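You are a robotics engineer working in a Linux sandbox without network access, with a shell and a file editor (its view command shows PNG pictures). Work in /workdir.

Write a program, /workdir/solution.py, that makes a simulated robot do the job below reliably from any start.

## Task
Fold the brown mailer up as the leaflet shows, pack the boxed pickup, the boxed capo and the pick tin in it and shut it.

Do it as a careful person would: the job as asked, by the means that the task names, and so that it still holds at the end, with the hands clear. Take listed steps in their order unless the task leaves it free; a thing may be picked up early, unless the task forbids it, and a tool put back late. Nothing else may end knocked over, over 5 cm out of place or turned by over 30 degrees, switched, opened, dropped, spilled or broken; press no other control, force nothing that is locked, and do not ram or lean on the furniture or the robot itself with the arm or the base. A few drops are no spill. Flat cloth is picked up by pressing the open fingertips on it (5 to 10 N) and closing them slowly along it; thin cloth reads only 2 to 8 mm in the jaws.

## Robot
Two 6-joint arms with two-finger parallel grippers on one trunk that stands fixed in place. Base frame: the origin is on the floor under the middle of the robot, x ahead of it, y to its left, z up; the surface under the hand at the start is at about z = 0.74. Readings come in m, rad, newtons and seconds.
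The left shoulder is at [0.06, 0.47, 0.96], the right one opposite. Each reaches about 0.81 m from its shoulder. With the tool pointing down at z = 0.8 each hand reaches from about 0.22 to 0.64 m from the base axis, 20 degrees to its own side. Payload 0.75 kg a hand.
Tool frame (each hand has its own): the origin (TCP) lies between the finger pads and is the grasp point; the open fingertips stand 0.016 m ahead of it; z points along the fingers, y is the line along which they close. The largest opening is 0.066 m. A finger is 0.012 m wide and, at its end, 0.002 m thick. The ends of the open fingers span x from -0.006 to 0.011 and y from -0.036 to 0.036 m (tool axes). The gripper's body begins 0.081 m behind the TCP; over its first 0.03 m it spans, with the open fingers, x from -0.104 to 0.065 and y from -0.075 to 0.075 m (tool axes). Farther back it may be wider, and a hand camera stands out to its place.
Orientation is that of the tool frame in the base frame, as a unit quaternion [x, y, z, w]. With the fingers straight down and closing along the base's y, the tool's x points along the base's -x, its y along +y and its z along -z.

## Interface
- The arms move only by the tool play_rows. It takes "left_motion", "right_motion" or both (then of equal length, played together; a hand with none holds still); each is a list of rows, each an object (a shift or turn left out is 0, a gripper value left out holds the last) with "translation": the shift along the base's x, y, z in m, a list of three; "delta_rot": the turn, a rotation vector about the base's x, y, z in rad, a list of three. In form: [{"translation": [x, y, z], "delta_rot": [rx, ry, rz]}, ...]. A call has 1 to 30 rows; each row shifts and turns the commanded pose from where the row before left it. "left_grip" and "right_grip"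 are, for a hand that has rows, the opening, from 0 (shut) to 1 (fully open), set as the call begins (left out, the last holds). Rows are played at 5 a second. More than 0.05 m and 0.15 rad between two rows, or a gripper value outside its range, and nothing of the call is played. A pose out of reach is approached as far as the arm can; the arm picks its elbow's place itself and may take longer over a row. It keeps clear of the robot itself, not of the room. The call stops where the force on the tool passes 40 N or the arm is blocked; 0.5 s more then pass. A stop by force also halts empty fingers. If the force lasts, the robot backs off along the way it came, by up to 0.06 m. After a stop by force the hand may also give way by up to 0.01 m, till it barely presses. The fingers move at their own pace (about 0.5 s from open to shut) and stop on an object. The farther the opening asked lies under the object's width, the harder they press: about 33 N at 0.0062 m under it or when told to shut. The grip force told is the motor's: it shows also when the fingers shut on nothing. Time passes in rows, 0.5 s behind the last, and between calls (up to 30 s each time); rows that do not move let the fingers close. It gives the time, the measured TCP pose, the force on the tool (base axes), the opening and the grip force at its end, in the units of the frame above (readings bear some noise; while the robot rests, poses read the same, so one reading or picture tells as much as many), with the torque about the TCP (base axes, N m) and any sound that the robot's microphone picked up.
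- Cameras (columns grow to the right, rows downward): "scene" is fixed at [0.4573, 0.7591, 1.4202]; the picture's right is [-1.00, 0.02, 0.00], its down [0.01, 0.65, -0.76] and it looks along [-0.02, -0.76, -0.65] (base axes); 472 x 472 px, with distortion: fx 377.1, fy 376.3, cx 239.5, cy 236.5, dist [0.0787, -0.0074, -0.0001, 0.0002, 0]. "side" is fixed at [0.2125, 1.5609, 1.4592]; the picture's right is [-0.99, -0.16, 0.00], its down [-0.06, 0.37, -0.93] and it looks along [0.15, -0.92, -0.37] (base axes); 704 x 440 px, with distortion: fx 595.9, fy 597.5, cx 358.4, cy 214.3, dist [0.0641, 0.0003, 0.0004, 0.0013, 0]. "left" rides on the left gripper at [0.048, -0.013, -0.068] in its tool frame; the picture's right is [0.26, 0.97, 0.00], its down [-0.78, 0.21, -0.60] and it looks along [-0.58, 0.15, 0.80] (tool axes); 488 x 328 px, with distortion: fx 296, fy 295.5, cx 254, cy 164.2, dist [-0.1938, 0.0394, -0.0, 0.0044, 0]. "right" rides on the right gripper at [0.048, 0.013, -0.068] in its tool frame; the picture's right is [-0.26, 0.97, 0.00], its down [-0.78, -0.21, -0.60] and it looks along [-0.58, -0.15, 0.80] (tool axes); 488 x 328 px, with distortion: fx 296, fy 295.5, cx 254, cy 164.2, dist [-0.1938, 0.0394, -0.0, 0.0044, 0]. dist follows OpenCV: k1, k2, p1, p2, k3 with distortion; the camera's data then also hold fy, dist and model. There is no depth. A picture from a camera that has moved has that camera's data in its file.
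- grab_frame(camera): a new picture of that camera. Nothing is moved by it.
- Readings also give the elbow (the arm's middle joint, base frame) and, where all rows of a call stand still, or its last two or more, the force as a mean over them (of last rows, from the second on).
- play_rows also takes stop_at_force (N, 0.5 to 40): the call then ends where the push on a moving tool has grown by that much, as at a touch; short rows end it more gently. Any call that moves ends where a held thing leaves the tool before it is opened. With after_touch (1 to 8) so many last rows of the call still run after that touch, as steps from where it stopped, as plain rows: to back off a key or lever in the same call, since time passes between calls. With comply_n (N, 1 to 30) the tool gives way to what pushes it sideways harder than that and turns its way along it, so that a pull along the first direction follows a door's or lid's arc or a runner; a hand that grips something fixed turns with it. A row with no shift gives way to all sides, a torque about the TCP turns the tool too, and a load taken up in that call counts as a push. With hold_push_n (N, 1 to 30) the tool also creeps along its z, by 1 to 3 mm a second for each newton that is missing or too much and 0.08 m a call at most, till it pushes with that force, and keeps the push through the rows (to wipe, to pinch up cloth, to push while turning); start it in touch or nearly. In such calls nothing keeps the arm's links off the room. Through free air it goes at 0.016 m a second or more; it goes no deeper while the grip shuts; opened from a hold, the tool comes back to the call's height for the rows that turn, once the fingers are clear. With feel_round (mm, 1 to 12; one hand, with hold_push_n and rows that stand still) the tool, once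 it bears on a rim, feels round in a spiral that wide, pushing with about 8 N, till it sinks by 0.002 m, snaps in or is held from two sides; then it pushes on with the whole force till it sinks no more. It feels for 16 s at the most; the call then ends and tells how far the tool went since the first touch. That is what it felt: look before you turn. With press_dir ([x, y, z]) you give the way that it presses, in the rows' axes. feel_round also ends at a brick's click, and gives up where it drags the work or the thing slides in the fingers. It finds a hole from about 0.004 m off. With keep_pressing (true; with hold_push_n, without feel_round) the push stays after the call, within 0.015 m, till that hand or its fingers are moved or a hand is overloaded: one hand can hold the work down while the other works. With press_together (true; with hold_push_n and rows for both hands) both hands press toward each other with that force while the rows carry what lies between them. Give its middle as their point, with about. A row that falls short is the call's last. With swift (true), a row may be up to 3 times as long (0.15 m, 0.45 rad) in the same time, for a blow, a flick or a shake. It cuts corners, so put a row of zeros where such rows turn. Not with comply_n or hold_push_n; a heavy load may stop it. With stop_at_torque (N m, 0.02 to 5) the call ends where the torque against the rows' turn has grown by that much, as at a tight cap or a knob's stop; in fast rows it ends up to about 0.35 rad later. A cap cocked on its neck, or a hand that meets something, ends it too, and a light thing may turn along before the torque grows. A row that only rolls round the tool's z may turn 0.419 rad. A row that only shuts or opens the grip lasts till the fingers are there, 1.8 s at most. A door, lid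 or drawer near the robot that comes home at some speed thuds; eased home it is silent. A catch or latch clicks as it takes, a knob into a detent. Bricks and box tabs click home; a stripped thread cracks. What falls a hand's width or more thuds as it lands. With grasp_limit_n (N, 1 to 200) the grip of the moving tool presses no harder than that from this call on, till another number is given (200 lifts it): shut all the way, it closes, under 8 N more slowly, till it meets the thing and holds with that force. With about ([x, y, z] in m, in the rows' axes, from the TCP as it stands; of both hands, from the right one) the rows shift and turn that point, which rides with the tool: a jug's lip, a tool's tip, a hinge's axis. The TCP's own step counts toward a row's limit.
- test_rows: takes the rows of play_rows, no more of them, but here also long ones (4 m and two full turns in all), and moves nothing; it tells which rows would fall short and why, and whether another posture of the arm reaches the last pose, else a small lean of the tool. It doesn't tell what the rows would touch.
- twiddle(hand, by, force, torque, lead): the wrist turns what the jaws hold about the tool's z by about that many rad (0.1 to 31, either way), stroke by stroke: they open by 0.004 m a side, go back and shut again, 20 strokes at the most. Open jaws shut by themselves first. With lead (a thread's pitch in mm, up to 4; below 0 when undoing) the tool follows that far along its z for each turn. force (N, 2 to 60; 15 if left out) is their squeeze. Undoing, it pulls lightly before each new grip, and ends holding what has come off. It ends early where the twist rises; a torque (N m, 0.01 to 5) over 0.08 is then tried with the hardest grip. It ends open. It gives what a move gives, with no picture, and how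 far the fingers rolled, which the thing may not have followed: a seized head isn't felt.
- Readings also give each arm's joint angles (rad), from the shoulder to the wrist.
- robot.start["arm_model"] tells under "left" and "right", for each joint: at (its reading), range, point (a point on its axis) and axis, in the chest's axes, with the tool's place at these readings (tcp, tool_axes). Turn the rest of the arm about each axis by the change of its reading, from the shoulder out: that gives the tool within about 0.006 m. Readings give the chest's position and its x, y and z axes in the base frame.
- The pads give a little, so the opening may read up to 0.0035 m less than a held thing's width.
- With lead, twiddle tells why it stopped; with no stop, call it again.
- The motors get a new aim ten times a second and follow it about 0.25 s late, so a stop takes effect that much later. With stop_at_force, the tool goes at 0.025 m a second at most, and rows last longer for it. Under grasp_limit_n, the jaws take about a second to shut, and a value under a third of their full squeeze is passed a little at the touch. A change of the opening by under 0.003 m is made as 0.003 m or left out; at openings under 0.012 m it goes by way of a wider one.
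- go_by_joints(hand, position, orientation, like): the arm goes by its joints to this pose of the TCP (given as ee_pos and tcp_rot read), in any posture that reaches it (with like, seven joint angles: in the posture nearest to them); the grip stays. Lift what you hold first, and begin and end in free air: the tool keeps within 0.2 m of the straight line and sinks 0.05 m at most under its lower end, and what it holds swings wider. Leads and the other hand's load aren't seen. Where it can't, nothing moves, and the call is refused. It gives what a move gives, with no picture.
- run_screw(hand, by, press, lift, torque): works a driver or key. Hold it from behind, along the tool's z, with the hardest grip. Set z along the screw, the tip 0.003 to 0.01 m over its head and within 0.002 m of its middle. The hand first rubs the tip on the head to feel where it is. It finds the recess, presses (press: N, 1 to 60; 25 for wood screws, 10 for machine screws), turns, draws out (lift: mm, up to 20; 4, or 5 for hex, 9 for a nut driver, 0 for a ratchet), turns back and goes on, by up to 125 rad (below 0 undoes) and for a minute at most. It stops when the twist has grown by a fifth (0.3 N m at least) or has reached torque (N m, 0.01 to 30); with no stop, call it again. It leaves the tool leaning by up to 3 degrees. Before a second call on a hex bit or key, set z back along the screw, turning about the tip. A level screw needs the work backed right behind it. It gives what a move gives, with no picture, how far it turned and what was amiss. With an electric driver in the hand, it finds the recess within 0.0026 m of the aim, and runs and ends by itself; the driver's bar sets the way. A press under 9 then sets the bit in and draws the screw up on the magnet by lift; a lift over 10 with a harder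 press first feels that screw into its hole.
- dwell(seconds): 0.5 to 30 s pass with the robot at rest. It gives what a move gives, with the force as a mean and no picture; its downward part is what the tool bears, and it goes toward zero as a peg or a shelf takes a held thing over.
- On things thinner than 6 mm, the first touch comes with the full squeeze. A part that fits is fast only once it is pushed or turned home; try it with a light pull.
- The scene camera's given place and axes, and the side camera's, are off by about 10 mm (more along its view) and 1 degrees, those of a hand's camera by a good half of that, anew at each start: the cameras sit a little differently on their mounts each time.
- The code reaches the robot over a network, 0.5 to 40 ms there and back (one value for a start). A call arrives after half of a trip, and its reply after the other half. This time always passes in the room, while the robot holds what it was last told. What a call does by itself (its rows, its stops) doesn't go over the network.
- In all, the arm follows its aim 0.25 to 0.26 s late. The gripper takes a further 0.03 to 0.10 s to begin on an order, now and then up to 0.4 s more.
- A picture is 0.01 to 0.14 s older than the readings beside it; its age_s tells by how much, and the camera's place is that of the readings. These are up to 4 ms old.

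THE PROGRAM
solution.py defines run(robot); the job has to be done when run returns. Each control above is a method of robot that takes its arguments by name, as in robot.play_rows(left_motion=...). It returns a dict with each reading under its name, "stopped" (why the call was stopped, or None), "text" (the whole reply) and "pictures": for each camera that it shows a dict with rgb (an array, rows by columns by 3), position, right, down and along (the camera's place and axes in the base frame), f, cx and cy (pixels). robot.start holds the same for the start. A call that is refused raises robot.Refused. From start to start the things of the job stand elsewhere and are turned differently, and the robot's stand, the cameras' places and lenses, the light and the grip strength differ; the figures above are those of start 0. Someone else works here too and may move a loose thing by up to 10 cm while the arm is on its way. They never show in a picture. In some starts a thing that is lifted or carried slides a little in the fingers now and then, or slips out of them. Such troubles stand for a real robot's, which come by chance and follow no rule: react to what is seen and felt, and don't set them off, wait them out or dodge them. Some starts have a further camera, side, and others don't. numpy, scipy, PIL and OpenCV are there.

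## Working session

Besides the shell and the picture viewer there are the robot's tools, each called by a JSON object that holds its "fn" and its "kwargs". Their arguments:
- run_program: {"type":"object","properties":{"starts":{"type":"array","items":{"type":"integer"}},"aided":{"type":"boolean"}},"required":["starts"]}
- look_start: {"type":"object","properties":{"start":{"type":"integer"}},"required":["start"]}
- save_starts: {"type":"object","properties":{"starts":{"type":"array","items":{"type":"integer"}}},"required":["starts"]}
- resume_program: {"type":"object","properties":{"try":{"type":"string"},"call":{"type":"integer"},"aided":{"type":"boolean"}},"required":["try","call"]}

Start 0 reads:
clock: 0.0
left_ee_pos: [0.3434, 0.0802, 1.0392]
left_tcp_rot: [0.003, 1.0, 0.007, -0.005]
left_contact_force: [0.7, -0.8, 0.6]
left_wrist_torque: [0.01, -0.01, -0.01]
left_gripper_width: 0.066
left_gripper_force: 0.1
left_joint angles: [0.942, 0.464, 0.0, 0.983, 0.0, 1.712, 0.937]
left_elbow: [0.1699, 0.318, 1.2021]
right_ee_pos: [0.3079, -0.1733, 1.0561]
right_tcp_rot: [-0.002, 1.0, -0.005, -0.005]
right_contact_force: [-0.9, -0.4, 0.3]
right_wrist_torque: [-0.04, -0.02, 0.01]
right_gripper_width: 0.066
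right_gripper_force: 0.1
right_joint angles: [0.874, 0.101, 0.0, 1.457, 0.002, 1.597, 0.869]
right_elbow: [0.117, -0.4009, 1.252]
chest position: [-0.0, 0.0002, 0.9601]
chest axes: [[1.0, -0.0002, 0.0], [0.0002, 1.0, 0.0], [0.0, 0.0, 1.0]]
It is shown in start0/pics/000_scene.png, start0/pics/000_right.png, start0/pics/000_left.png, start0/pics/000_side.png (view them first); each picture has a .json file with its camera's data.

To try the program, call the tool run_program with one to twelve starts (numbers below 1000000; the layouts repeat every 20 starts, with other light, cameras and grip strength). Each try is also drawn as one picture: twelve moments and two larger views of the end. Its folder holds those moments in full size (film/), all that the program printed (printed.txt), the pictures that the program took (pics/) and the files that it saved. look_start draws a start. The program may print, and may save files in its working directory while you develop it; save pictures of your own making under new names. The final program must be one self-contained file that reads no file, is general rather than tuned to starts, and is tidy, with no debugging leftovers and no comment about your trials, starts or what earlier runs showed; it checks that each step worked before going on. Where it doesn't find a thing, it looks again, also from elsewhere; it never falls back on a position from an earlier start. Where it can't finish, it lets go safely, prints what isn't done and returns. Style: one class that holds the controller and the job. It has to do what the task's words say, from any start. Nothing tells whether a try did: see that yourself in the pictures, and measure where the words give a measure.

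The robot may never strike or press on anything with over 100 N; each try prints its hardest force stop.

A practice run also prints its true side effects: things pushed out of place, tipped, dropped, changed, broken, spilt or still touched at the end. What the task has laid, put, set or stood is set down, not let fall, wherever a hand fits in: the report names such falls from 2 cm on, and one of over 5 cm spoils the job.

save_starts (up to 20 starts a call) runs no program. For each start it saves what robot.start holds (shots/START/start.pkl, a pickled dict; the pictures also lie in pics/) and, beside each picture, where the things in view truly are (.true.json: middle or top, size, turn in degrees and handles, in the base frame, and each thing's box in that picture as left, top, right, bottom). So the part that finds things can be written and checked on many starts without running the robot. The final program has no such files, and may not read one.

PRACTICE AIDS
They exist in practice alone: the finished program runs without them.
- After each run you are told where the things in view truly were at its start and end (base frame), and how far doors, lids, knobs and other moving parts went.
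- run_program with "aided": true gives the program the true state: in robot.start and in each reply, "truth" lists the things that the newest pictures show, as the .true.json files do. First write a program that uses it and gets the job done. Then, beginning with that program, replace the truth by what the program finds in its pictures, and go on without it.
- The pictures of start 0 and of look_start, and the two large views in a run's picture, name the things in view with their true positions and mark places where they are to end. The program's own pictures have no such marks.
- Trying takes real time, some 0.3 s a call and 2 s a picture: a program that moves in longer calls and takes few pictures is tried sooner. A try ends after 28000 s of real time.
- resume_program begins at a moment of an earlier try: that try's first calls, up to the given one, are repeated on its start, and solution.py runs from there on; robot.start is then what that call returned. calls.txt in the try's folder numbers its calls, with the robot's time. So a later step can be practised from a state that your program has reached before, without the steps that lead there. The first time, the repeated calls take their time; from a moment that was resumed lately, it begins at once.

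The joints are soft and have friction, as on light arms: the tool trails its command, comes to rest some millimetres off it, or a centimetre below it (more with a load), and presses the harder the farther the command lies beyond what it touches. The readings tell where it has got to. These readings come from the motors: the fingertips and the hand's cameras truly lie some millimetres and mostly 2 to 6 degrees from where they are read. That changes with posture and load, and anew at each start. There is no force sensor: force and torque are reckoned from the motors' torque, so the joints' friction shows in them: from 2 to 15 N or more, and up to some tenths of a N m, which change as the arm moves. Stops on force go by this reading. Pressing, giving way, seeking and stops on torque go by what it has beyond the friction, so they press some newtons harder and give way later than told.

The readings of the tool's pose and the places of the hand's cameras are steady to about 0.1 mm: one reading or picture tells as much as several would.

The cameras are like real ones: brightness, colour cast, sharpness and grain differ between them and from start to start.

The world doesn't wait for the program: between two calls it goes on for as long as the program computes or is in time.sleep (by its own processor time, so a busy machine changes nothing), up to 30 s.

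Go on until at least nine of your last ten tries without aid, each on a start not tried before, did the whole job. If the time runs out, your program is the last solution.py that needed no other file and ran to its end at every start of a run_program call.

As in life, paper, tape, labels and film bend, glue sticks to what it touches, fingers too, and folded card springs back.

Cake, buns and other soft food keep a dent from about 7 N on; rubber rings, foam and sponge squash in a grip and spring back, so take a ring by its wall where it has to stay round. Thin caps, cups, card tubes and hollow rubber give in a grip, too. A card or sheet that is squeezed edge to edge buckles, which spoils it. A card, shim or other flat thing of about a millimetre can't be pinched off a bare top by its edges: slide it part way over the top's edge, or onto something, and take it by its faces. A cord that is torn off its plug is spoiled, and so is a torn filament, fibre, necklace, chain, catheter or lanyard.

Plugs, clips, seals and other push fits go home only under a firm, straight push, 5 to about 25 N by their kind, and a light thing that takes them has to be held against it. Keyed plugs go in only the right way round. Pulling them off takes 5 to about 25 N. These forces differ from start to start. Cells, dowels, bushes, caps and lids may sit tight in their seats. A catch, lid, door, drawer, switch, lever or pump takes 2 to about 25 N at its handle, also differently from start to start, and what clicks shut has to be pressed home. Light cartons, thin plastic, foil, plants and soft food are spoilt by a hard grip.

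```bash
cd /workdir; ls -laR . | head -60; cat start0/pics/*.json; nproc; free -g; python3 -V
```

```text
.:
total 16
drwxr-xr-x  4 agent agent 4096 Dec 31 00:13 .
drwxr-xr-x 22 root  root  4096 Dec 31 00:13 ..
drwxr-xr-x  2 agent agent 4096 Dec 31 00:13 pics
drwxr-xr-x  3 agent agent 4096 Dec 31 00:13 start0

./pics:
total 8
drwxr-xr-x 2 agent agent 4096 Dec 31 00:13 .
drwxr-xr-x 4 agent agent 4096 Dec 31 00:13 ..

./start0:
total 12
drwxr-xr-x 3 agent agent 4096 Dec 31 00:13 .
drwxr-xr-x 4 agent agent 4096 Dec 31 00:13 ..
drwxr-xr-x 2 agent agent 4096 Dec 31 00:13 pics

./start0/pics:
total 1216
drwxr-xr-x 2 agent agent   4096 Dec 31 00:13 .
drwxr-xr-x 3 agent agent   4096 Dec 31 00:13 ..
-rw-r--r-- 1 agent agent    272 Jan  1  1970 000_left.json
-rw-r--r-- 1 agent agent 243574 Jan  1  1970 000_left.png
-rw-r--r-- 1 agent agent    276 Jan  1  1970 000_right.json
-rw-r--r-- 1 agent agent 216127 Jan  1  1970 000_right.png
-rw-r--r-- 1 agent agent    273 Jan  1  1970 000_scene.json
-rw-r--r-- 1 agent agent 330448 Jan  1  1970 000_scene.png
-rw-r--r-- 1 agent agent    274 Jan  1  1970 000_side.json
-rw-r--r-- 1 agent agent 424797 Jan  1  1970 000_side.png
{"position": [0.297, 0.0667, 1.1069], "right": [-0.2515, 0.9678, 0.0163], "down": [0.783, 0.1935, 0.5912], "along": [0.5689, 0.1615, -0.8064], "f": 296.0, "cx": 254.0, "cy": 164.2, "fy": 295.5, "dist": [-0.1938, 0.0394, -0.0, 0.0044, 0], "model": "radial", "age_s": 0.047}{"position": [0.2596, -0.1609, 1.1238], "right": [0.2525, 0.9675, -0.0118], "down": [0.783, -0.1972, 0.5899], "along": [0.5684, -0.1582, -0.8073], "f": 296.0, "cx": 254.0, "cy": 164.2, "fy": 295.5, "dist": [-0.1938, 0.0394, -0.0, 0.0044, 0], "model": "radial", "age_s": 0.025}{"position": [0.4573, 0.7591, 1.4202], "right": [-0.9997, 0.023, 0.0], "down": [0.015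, 0.6496, -0.7602], "along": [-0.0175, -0.76, -0.6497], "f": 377.1, "cx": 239.5, "cy": 236.5, "fy": 376.3, "dist": [0.0787, -0.0074, -0.0001, 0.0002, 0], "model": "radial", "age_s": 0.028}{"position": [0.2125, 1.5609, 1.4592], "right": [-0.9865, -0.1638, 0.0], "down": [-0.0609, 0.367, -0.9282], "along": [0.1521, -0.9157, -0.372], "f": 595.9, "cx": 358.4, "cy": 214.3, "fy": 597.5, "dist": [0.0641, 0.0003, 0.0004, 0.0013, 0], "model": "radial", "age_s": 0.038}2
               total        used        free      shared  buff/cache   available
Mem:               3           0           3           0           0           3
Swap:              0           0           0
Python 3.13.15
```

View /workdir/start0/pics/000_scene.png

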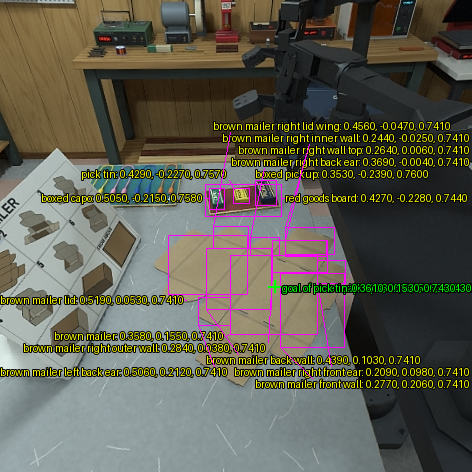

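View /workdir/start0/pics/000_right.png

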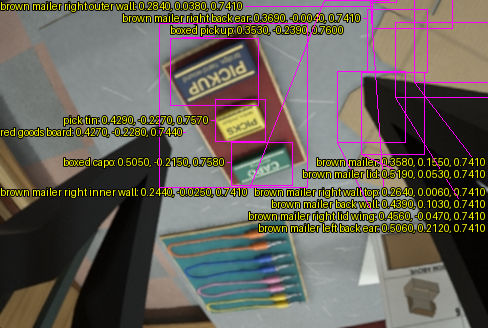

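View /workdir/start0/pics/000_left.png

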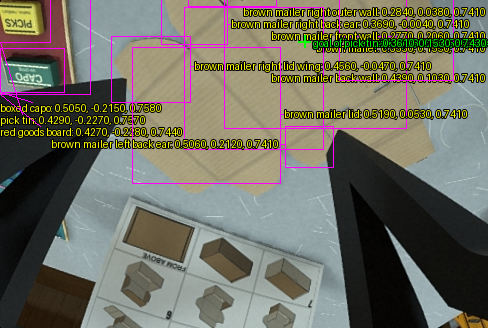

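View /workdir/start0/pics/000_side.png

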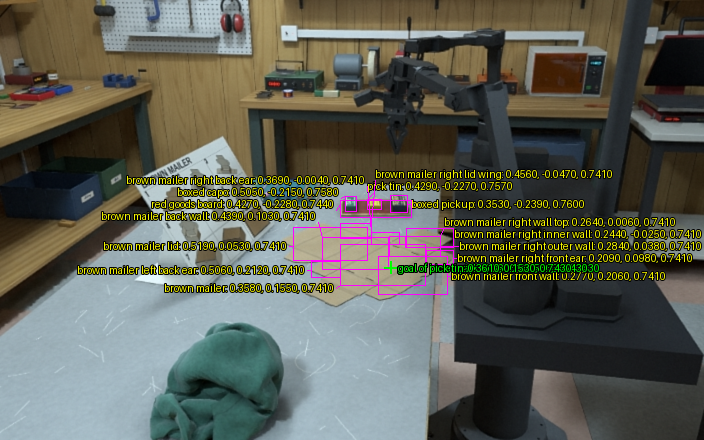

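{"fn": "save_starts", "kwargs": {"starts": [0,1,2,3,4,5,6,7,8,9,10,11,12,13,14,15,16,17,18,19]}}

```text
shots/0: start.pkl, pics/000_scene.true.json, pics/000_right.true.json, pics/000_left.true.json, pics/000_side.true.json
shots/1: start.pkl, pics/000_scene.true.json, pics/000_right.true.json, pics/000_left.true.json, pics/000_side.true.json
shots/2: start.pkl, pics/000_scene.true.json, pics/000_right.true.json, pics/000_left.true.json, pics/000_side.true.json
shots/3: start.pkl, pics/000_scene.true.json, pics/000_right.true.json, pics/000_left.true.json, pics/000_side.true.json
shots/4: start.pkl, pics/000_scene.true.json, pics/000_right.true.json, pics/000_left.true.json, pics/000_side.true.json
shots/5: start.pkl, pics/000_scene.true.json, pics/000_right.true.json, pics/000_left.true.json, pics/000_side.true.json
shots/6: start.pkl, pics/000_scene.true.json, pics/000_right.true.json, pics/000_left.true.json, pics/000_side.true.json
shots/7: start.pkl, pics/000_scene.true.json, pics/000_right.true.json, pics/000_left.true.json, pics/000_side.true.json
shots/8: start.pkl, pics/000_scene.true.json, pics/000_right.true.json, pics/000_left.true.json, pics/000_side.true.json
shots/9: start.pkl, pics/000_scene.true.json, pics/000_right.true.json, pics/000_left.true.json, pics/000_side.true.json
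shots/10: start.pkl, pics/000_scene.true.json, pics/000_right.true.json, pics/000_left.true.json, pics/000_side.true.json
shots/11: start.pkl, pics/000_scene.true.json, pics/000_right.true.json, pics/000_left.true.json, pics/000_side.true.json
shots/12: start.pkl, pics/000_scene.true.json, pics/000_right.true.json, pics/000_left.true.json, pics/000_side.true.json
shots/13: start.pkl, pics/000_scene.true.json, pics/000_right.true.json, pics/000_left.true.json, pics/000_side.true.json
shots/14: start.pkl, pics/000_scene.true.json, pics/000_right.true.json, pics/000_left.true.json, pics/000_side.true.json
shots/15: start.pkl, pics/000_scene.true.json, pics/000_right.true.json, pics/000_left.true.json, pics/000_side.true.json
shots/16: start.pkl, pics/000_scene.true.json, pics/000_right.true.json, pics/000_left.true.json, pics/000_side.true.json
shots/17: start.pkl, pics/000_scene.true.json, pics/000_right.true.json, pics/000_left.true.json, pics/000_side.true.json
shots/18: start.pkl, pics/000_scene.true.json, pics/000_right.true.json, pics/000_left.true.json, pics/000_side.true.json
shots/19: start.pkl, pics/000_scene.true.json, pics/000_right.true.json, pics/000_left.true.json, pics/000_side.true.json
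```

```bash
cd /workdir; ls -R shots/0; cat shots/0/pics/000_scene.true.json; echo; python3 -c "
import pickle
d=pickle.load(open('shots/0/start.pkl','rb'))
for k,v in d.items():
    if k=='pictures':
        for c,p in v.items(): print(c,{a:(b if a!='rgb' else b.shape) for a,b in p.items()})
    else: print(k,repr(v))
"; pip list 2>/dev/null
```

```text
shots/0:
pics
start.pkl

shots/0/pics:
000_left.json
000_left.png
000_left.true.json
000_right.json
000_right.png
000_right.true.json
000_scene.json
000_scene.png
000_scene.true.json
000_side.json
000_side.png
000_side.true.json
{"time_s": 0.0, "things": [{"name": "brown mailer", "centre": [0.358, 0.155, 0.741], "size": [0.206, 0.123, 0.003], "yaw": -122.0, "tilt": 0, "foot_top_z": [0.74, 0.743], "box": [230, 255, 317, 334]}, {"name": "boxed pickup", "centre": [0.353, -0.239, 0.76], "size": [0.1, 0.045, 0.022], "yaw": -81.0, "tilt": 0, "foot_top_z": [0.749, 0.771], "box": [255, 180, 276, 205]}, {"name": "brown mailer inside", "top": [0.361, 0.153, 0.743], "size": [0.162, 0.096], "yaw": -122.0}, {"name": "boxed capo", "centre": [0.505, -0.215, 0.758], "size": [0.085, 0.036, 0.018], "yaw": -81.0, "tilt": 0, "foot_top_z": [0.749, 0.767], "box": [209, 188, 224, 209]}, {"name": "pick tin", "centre": [0.429, -0.227, 0.757], "size": [0.06, 0.042, 0.016], "yaw": -81.0, "tilt": 0, "foot_top_z": [0.749, 0.765], "box": [233, 188, 249, 203]}, {"name": "brown mailer right outer wall", "centre": [0.284, 0.038, 0.741], "moves": "turns", "axis": [-0.85, 0.53, 0.0], "pivot": [0.302, 0.067, 0.741], "now": 0.0, "shut_open": [90.0, 0.0], "box": [272, 240, 327, 272]}, {"name": "brown mailer right back ear", "centre": [0.369, -0.004, 0.741], "handles": [[0.354, -0.02, 0.741]], "moves": "turns", "axis": [-0.85, 0.53, 0.0], "pivot": [0.386, 0.019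, 0.741], "now": 0.0, "shut_open": [90.0, 0.0], "box": [250, 237, 279, 255]}, {"name": "brown mailer right wall top", "centre": [0.264, 0.006, 0.741], "moves": "turns", "axis": [-0.85, 0.53, 0.0], "pivot": [0.266, 0.009, 0.741], "now": 0.0, "shut_open": [90.0, 0.0], "box": [285, 240, 326, 256]}, {"name": "brown mailer back wall", "centre": [0.439, 0.103, 0.741], "moves": "turns", "axis": [-0.53, -0.85, 0.0], "pivot": [0.41, 0.122, 0.741], "now": -0.0, "shut_open": [90.0, 0.0], "box": [206, 248, 271, 309]}, {"name": "brown mailer right front ear", "centre": [0.209, 0.098, 0.741], "handles": [[0.201, 0.077, 0.741]], "moves": "turns", "axis": [-0.85, 0.53, 0.0], "pivot": [0.222, 0.122, 0.741], "now": -0.0, "shut_open": [90.0, 0.0], "box": [317, 260, 345, 283]}, {"name": "brown mailer right inner wall", "centre": [0.244, -0.025, 0.741], "handles": [[0.23, -0.048, 0.741]], "moves": "turns", "axis": [-0.85, 0.53, 0.0], "pivot": [0.262, 0.003, 0.741], "now": 0.0, "shut_open": [90.0, 0.0], "box": [285, 227, 334, 254]}, {"name": "brown mailer front wall", "centre": [0.277, 0.206, 0.741], "moves": "turns", "axis": [0.53, 0.85, 0.0], "pivot": [0.306, 0.188, 0.741], "now": 0.0, "shut_open": [90.0, 0.0], "box": [280, 273, 344, 347]}, {"name": "red goods board", "centre": [0.427, -0.228, 0.744], "size": [0.13, 0.22, 0.009], "yaw": -81.0, "tilt": 0, "foot_top_z": [0.74, 0.749], "box": [205, 184, 281, 216]}, {"name": "brown mailer right lid wing", "centre": [0.456, -0.047, 0.741], "handles": [[0.452, -0.076, 0.741]], "moves": "turns", "axis": [-0.85, 0.53, 0.0], "pivot": [0.468, -0.024, 0.741], "now": 0.0, "shut_open": [90.0, 0.0], "box": [213, 226, 248, 248]}, {"name": "brown mailer lid", "centre": [0.519, 0.053, 0.741], "moves": "turns", "axis": [-0.53, -0.85, 0.0], "pivot": [0.468, 0.085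, 0.741], "now": -0.0, "shut_open": [90.0, 0.0], "box": [168, 235, 247, 294]}, {"name": "brown mailer left back ear", "centre": [0.506, 0.212, 0.741], "handles": [[0.514, 0.232, 0.741]], "moves": "turns", "axis": [0.85, -0.53, 0.0], "pivot": [0.493, 0.187, 0.741], "now": 0.0, "shut_open": [90.0, 0.0], "box": [198, 297, 230, 325]}]}
stopped None
text 'clock: 0.0\nleft_ee_pos: [0.3434, 0.0802, 1.0392]\nleft_tcp_rot: [0.003, 1.0, 0.007, -0.005]\nleft_contact_force: [0.7, -0.8, 0.6]\nleft_wrist_torque: [0.01, -0.01, -0.01]\nleft_gripper_width: 0.066\nleft_gripper_force: 0.1\nleft_joint angles: [0.942, 0.464, 0.0, 0.983, 0.0, 1.712, 0.937]\nleft_elbow: [0.1699, 0.318, 1.2021]\nright_ee_pos: [0.3079, -0.1733, 1.0561]\nright_tcp_rot: [-0.002, 1.0, -0.005, -0.005]\nright_contact_force: [-0.9, -0.4, 0.3]\nright_wrist_torque: [-0.04, -0.02, 0.01]\nright_gripper_width: 0.066\nright_gripper_force: 0.1\nright_joint angles: [0.874, 0.101, 0.0, 1.457, 0.002, 1.597, 0.869]\nright_elbow: [0.117, -0.4009, 1.252]\nchest position: [-0.0, 0.0002, 0.9601]\nchest axes: [[1.0, -0.0002, 0.0], [0.0002, 1.0, 0.0], [0.0, 0.0, 1.0]]'
clock 0.0
left_ee_pos [0.3434, 0.0802, 1.0392]
left_tcp_rot [0.003, 1.0, 0.007, -0.005]
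left_contact_force [0.7, -0.8, 0.6]
left_wrist_torque [0.01, -0.01, -0.01]
left_gripper_width 0.066
left_gripper_force 0.1
left_joint angles [0.942, 0.464, 0.0, 0.983, 0.0, 1.712, 0.937]
left_elbow [0.1699, 0.318, 1.2021]
right_ee_pos [0.3079, -0.1733, 1.0561]
right_tcp_rot [-0.002, 1.0, -0.005, -0.005]
right_contact_force [-0.9, -0.4, 0.3]
right_wrist_torque [-0.04, -0.02, 0.01]
right_gripper_width 0.066
right_gripper_force 0.1
right_joint angles [0.874, 0.101, 0.0, 1.457, 0.002, 1.597, 0.869]
right_elbow [0.117, -0.4009, 1.252]
chest position [-0.0, 0.0002, 0.9601]
chest axes [[1.0, -0.0002, 0.0], [0.0002, 1.0, 0.0], [0.0, 0.0, 1.0]]
scene {'position': array([0.4573, 0.7591, 1.4202]), 'right': array([-0.9997,  0.023 ,  0.    ]), 'down': array([ 0.015 ,  0.6496, -0.7602]), 'along': array([-0.0175, -0.76  , -0.6497]), 'f': 377.1, 'cx': 239.5, 'cy': 236.5, 'fy': 376.3, 'dist': array([ 0.0787, -0.0074, -0.0001,  0.0002,  0.    ]), 'model': 'radial', 'age_s': 0.028, 'rgb': (472, 472, 3)}
right {'position': array([ 0.2596, -0.1609,  1.1238]), 'right': array([ 0.2525,  0.9675, -0.0118]), 'down': array([ 0.783 , -0.1972,  0.5899]), 'along': array([ 0.5684, -0.1582, -0.8073]), 'f': 296.0, 'cx': 254.0, 'cy': 164.2, 'fy': 295.5, 'dist': array([-0.1938,  0.0394, -0.    ,  0.0044,  0.    ]), 'model': 'radial', 'age_s': 0.025, 'rgb': (328, 488, 3)}
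left {'position': array([0.297 , 0.0667, 1.1069]), 'right': array([-0.2515,  0.9678,  0.0163]), 'down': array([0.783 , 0.1935, 0.5912]), 'along': array([ 0.5689,  0.1615, -0.8064]), 'f': 296.0, 'cx': 254.0, 'cy': 164.2, 'fy': 295.5, 'dist': array([-0.1938,  0.0394, -0.    ,  0.0044,  0.    ]), 'model': 'radial', 'age_s': 0.047, 'rgb': (328, 488, 3)}
side {'position': array([0.2125, 1.5609, 1.4592]), 'right': array([-0.9865, -0.1638,  0.    ]), 'down': array([-0.0609,  0.367 , -0.9282]), 'along': array([ 0.1521, -0.9157, -0.372 ]), 'f': 595.9, 'cx': 358.4, 'cy': 214.3, 'fy': 597.5, 'dist': array([0.0641, 0.0003, 0.0004, 0.0013, 0.    ]), 'model': 'radial', 'age_s': 0.038, 'rgb': (440, 704, 3)}
arm_model {'left': {'at': [0.94178, 0.46391, 0.00017, 0.9821, 0.00052, 1.71287, 0.93654], 'range': [[-3.05433, 3.05433], [-1.81514, 1.22173], [0.0, 0.0], [0.03491, 3.10669], [-3.05433, 3.05433], [-1.8326, 2.19911], [-3.05433, 3.05433]], 'point': [[0.06, 0.47, -0.0481], [0.06, 0.47, 0.0], [0.06, 0.47, 0.0], [0.1703, 0.3184, 0.2416], [0.2871, 0.1579, 0.2665], [0.3454, 0.0777, 0.279], [0.3443, 0.0791, 0.1743]], 'axis': [[0.0, 0.0, -1.0], [0.8086, 0.5883, 0.0], [0.0, 0.0, 0.0], [0.8086, 0.5883, 0.0], [-0.5838, 0.8023, -0.1245], [0.8086, 0.5883, -0.0005], [0.0106, -0.0137, 0.9999]], 'slides': [False, False, False, False, False, False, False], 'tcp': [0.3434, 0.0804, 0.0793], 'tool_axes': [[-0.9999, 0.0044, 0.0098], [0.0045, 0.9999, 0.0136], [-0.0098, 0.0137, -0.9999]]}, 'right': {'at': [0.87406, 0.10158, 0.0, 1.4577, 0.00192, 1.59663, 0.8697], 'range': [[-3.05433, 3.05433], [-1.81514, 1.22173], [0.0, 0.0], [0.03491, 3.10669], [-3.05433, 3.05433], [-1.8326, 2.19911], [-3.05433, 3.05433]], 'point': [[0.06, -0.47, -0.048], [0.06, -0.47, 0.0], [0.06, -0.47, 0.0], [0.1175, -0.4012, 0.2924], [0.2459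, -0.2478, 0.2947], [0.31, -0.1712, 0.2958], [0.3089, -0.1722, 0.1911]], 'axis': [[0.0, 0.0, 1.0], [-0.767, 0.6417, 0.0], [0.0, 0.0, 0.0], [-0.767, 0.6417, 0.0], [0.6416, 0.7669, 0.0114], [-0.767, 0.6417, 0.0019], [-0.0107, -0.0099, -0.9999]], 'slides': [False, False, False, False, False, False, False], 'tcp': [0.308, -0.1731, 0.0961], 'tool_axes': [[-0.9999, -0.0036, 0.01], [-0.0037, 0.9999, -0.0099], [-0.0099, -0.0099, -0.9999]]}}
```

```bash
cd /workdir; mkdir -p tmp; python3 -c "
import cv2, numpy as np
ims=[cv2.imread(f'shots/{i}/pics/000_scene.png') for i in range(20)]
print([im.shape for im in ims])
for k in range(0,20,6):
    s=ims[k:k+6]
    s=[cv2.resize(i,(600,600),interpolation=cv2.INTER_CUBIC) for i in s]
    while len(s)<6: s.append(s[0]*0)
    cv2.imwrite(f'tmp/sc{k}.png',np.vstack([np.hstack(s[:3]),np.hstack(s[3:])]))
im=ims[0]
cv2.imwrite('tmp/a.png',cv2.resize(im[130:400,0:380],None,fx=4,fy=4,interpolation=cv2.INTER_CUBIC))
"; python3 -c "
import importlib.metadata as m
print([ (d.name,d.version) for d in m.distributions()])"; which gcc g++ cc
```

```text
[(472, 472, 3), (472, 472, 3), (472, 472, 3), (472, 472, 3), (472, 472, 3), (472, 472, 3), (472, 472, 3), (472, 472, 3), (472, 472, 3), (472, 472, 3), (472, 472, 3), (472, 472, 3), (472, 472, 3), (472, 472, 3), (472, 472, 3), (472, 472, 3), (472, 472, 3), (472, 472, 3), (472, 472, 3), (472, 472, 3)]
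[('opencv-python-headless', '4.12.0.88'), ('PyOpenGL', '3.1.10'), ('scipy', '1.16.1'), ('pillow', '12.3.0'), ('fsspec', '2024.12.0'), ('numpy', '2.3.5'), ('absl-py', '2.2.2'), ('glfw', '2.10.0'), ('mujoco', '3.10.0'), ('etils', '1.12.0'), ('typing_extensions', '4.15.0'), ('importlib_resources', '6.4.4'), ('zipp', '3.21.0')]which: no gcc in (/usr/local/sbin:/usr/local/bin:/usr/sbin:/usr/bin:/sbin:/bin)
which: no g++ in (/usr/local/sbin:/usr/local/bin:/usr/sbin:/usr/bin:/sbin:/bin)
which: no cc in (/usr/local/sbin:/usr/local/bin:/usr/sbin:/usr/bin:/sbin:/bin)
```

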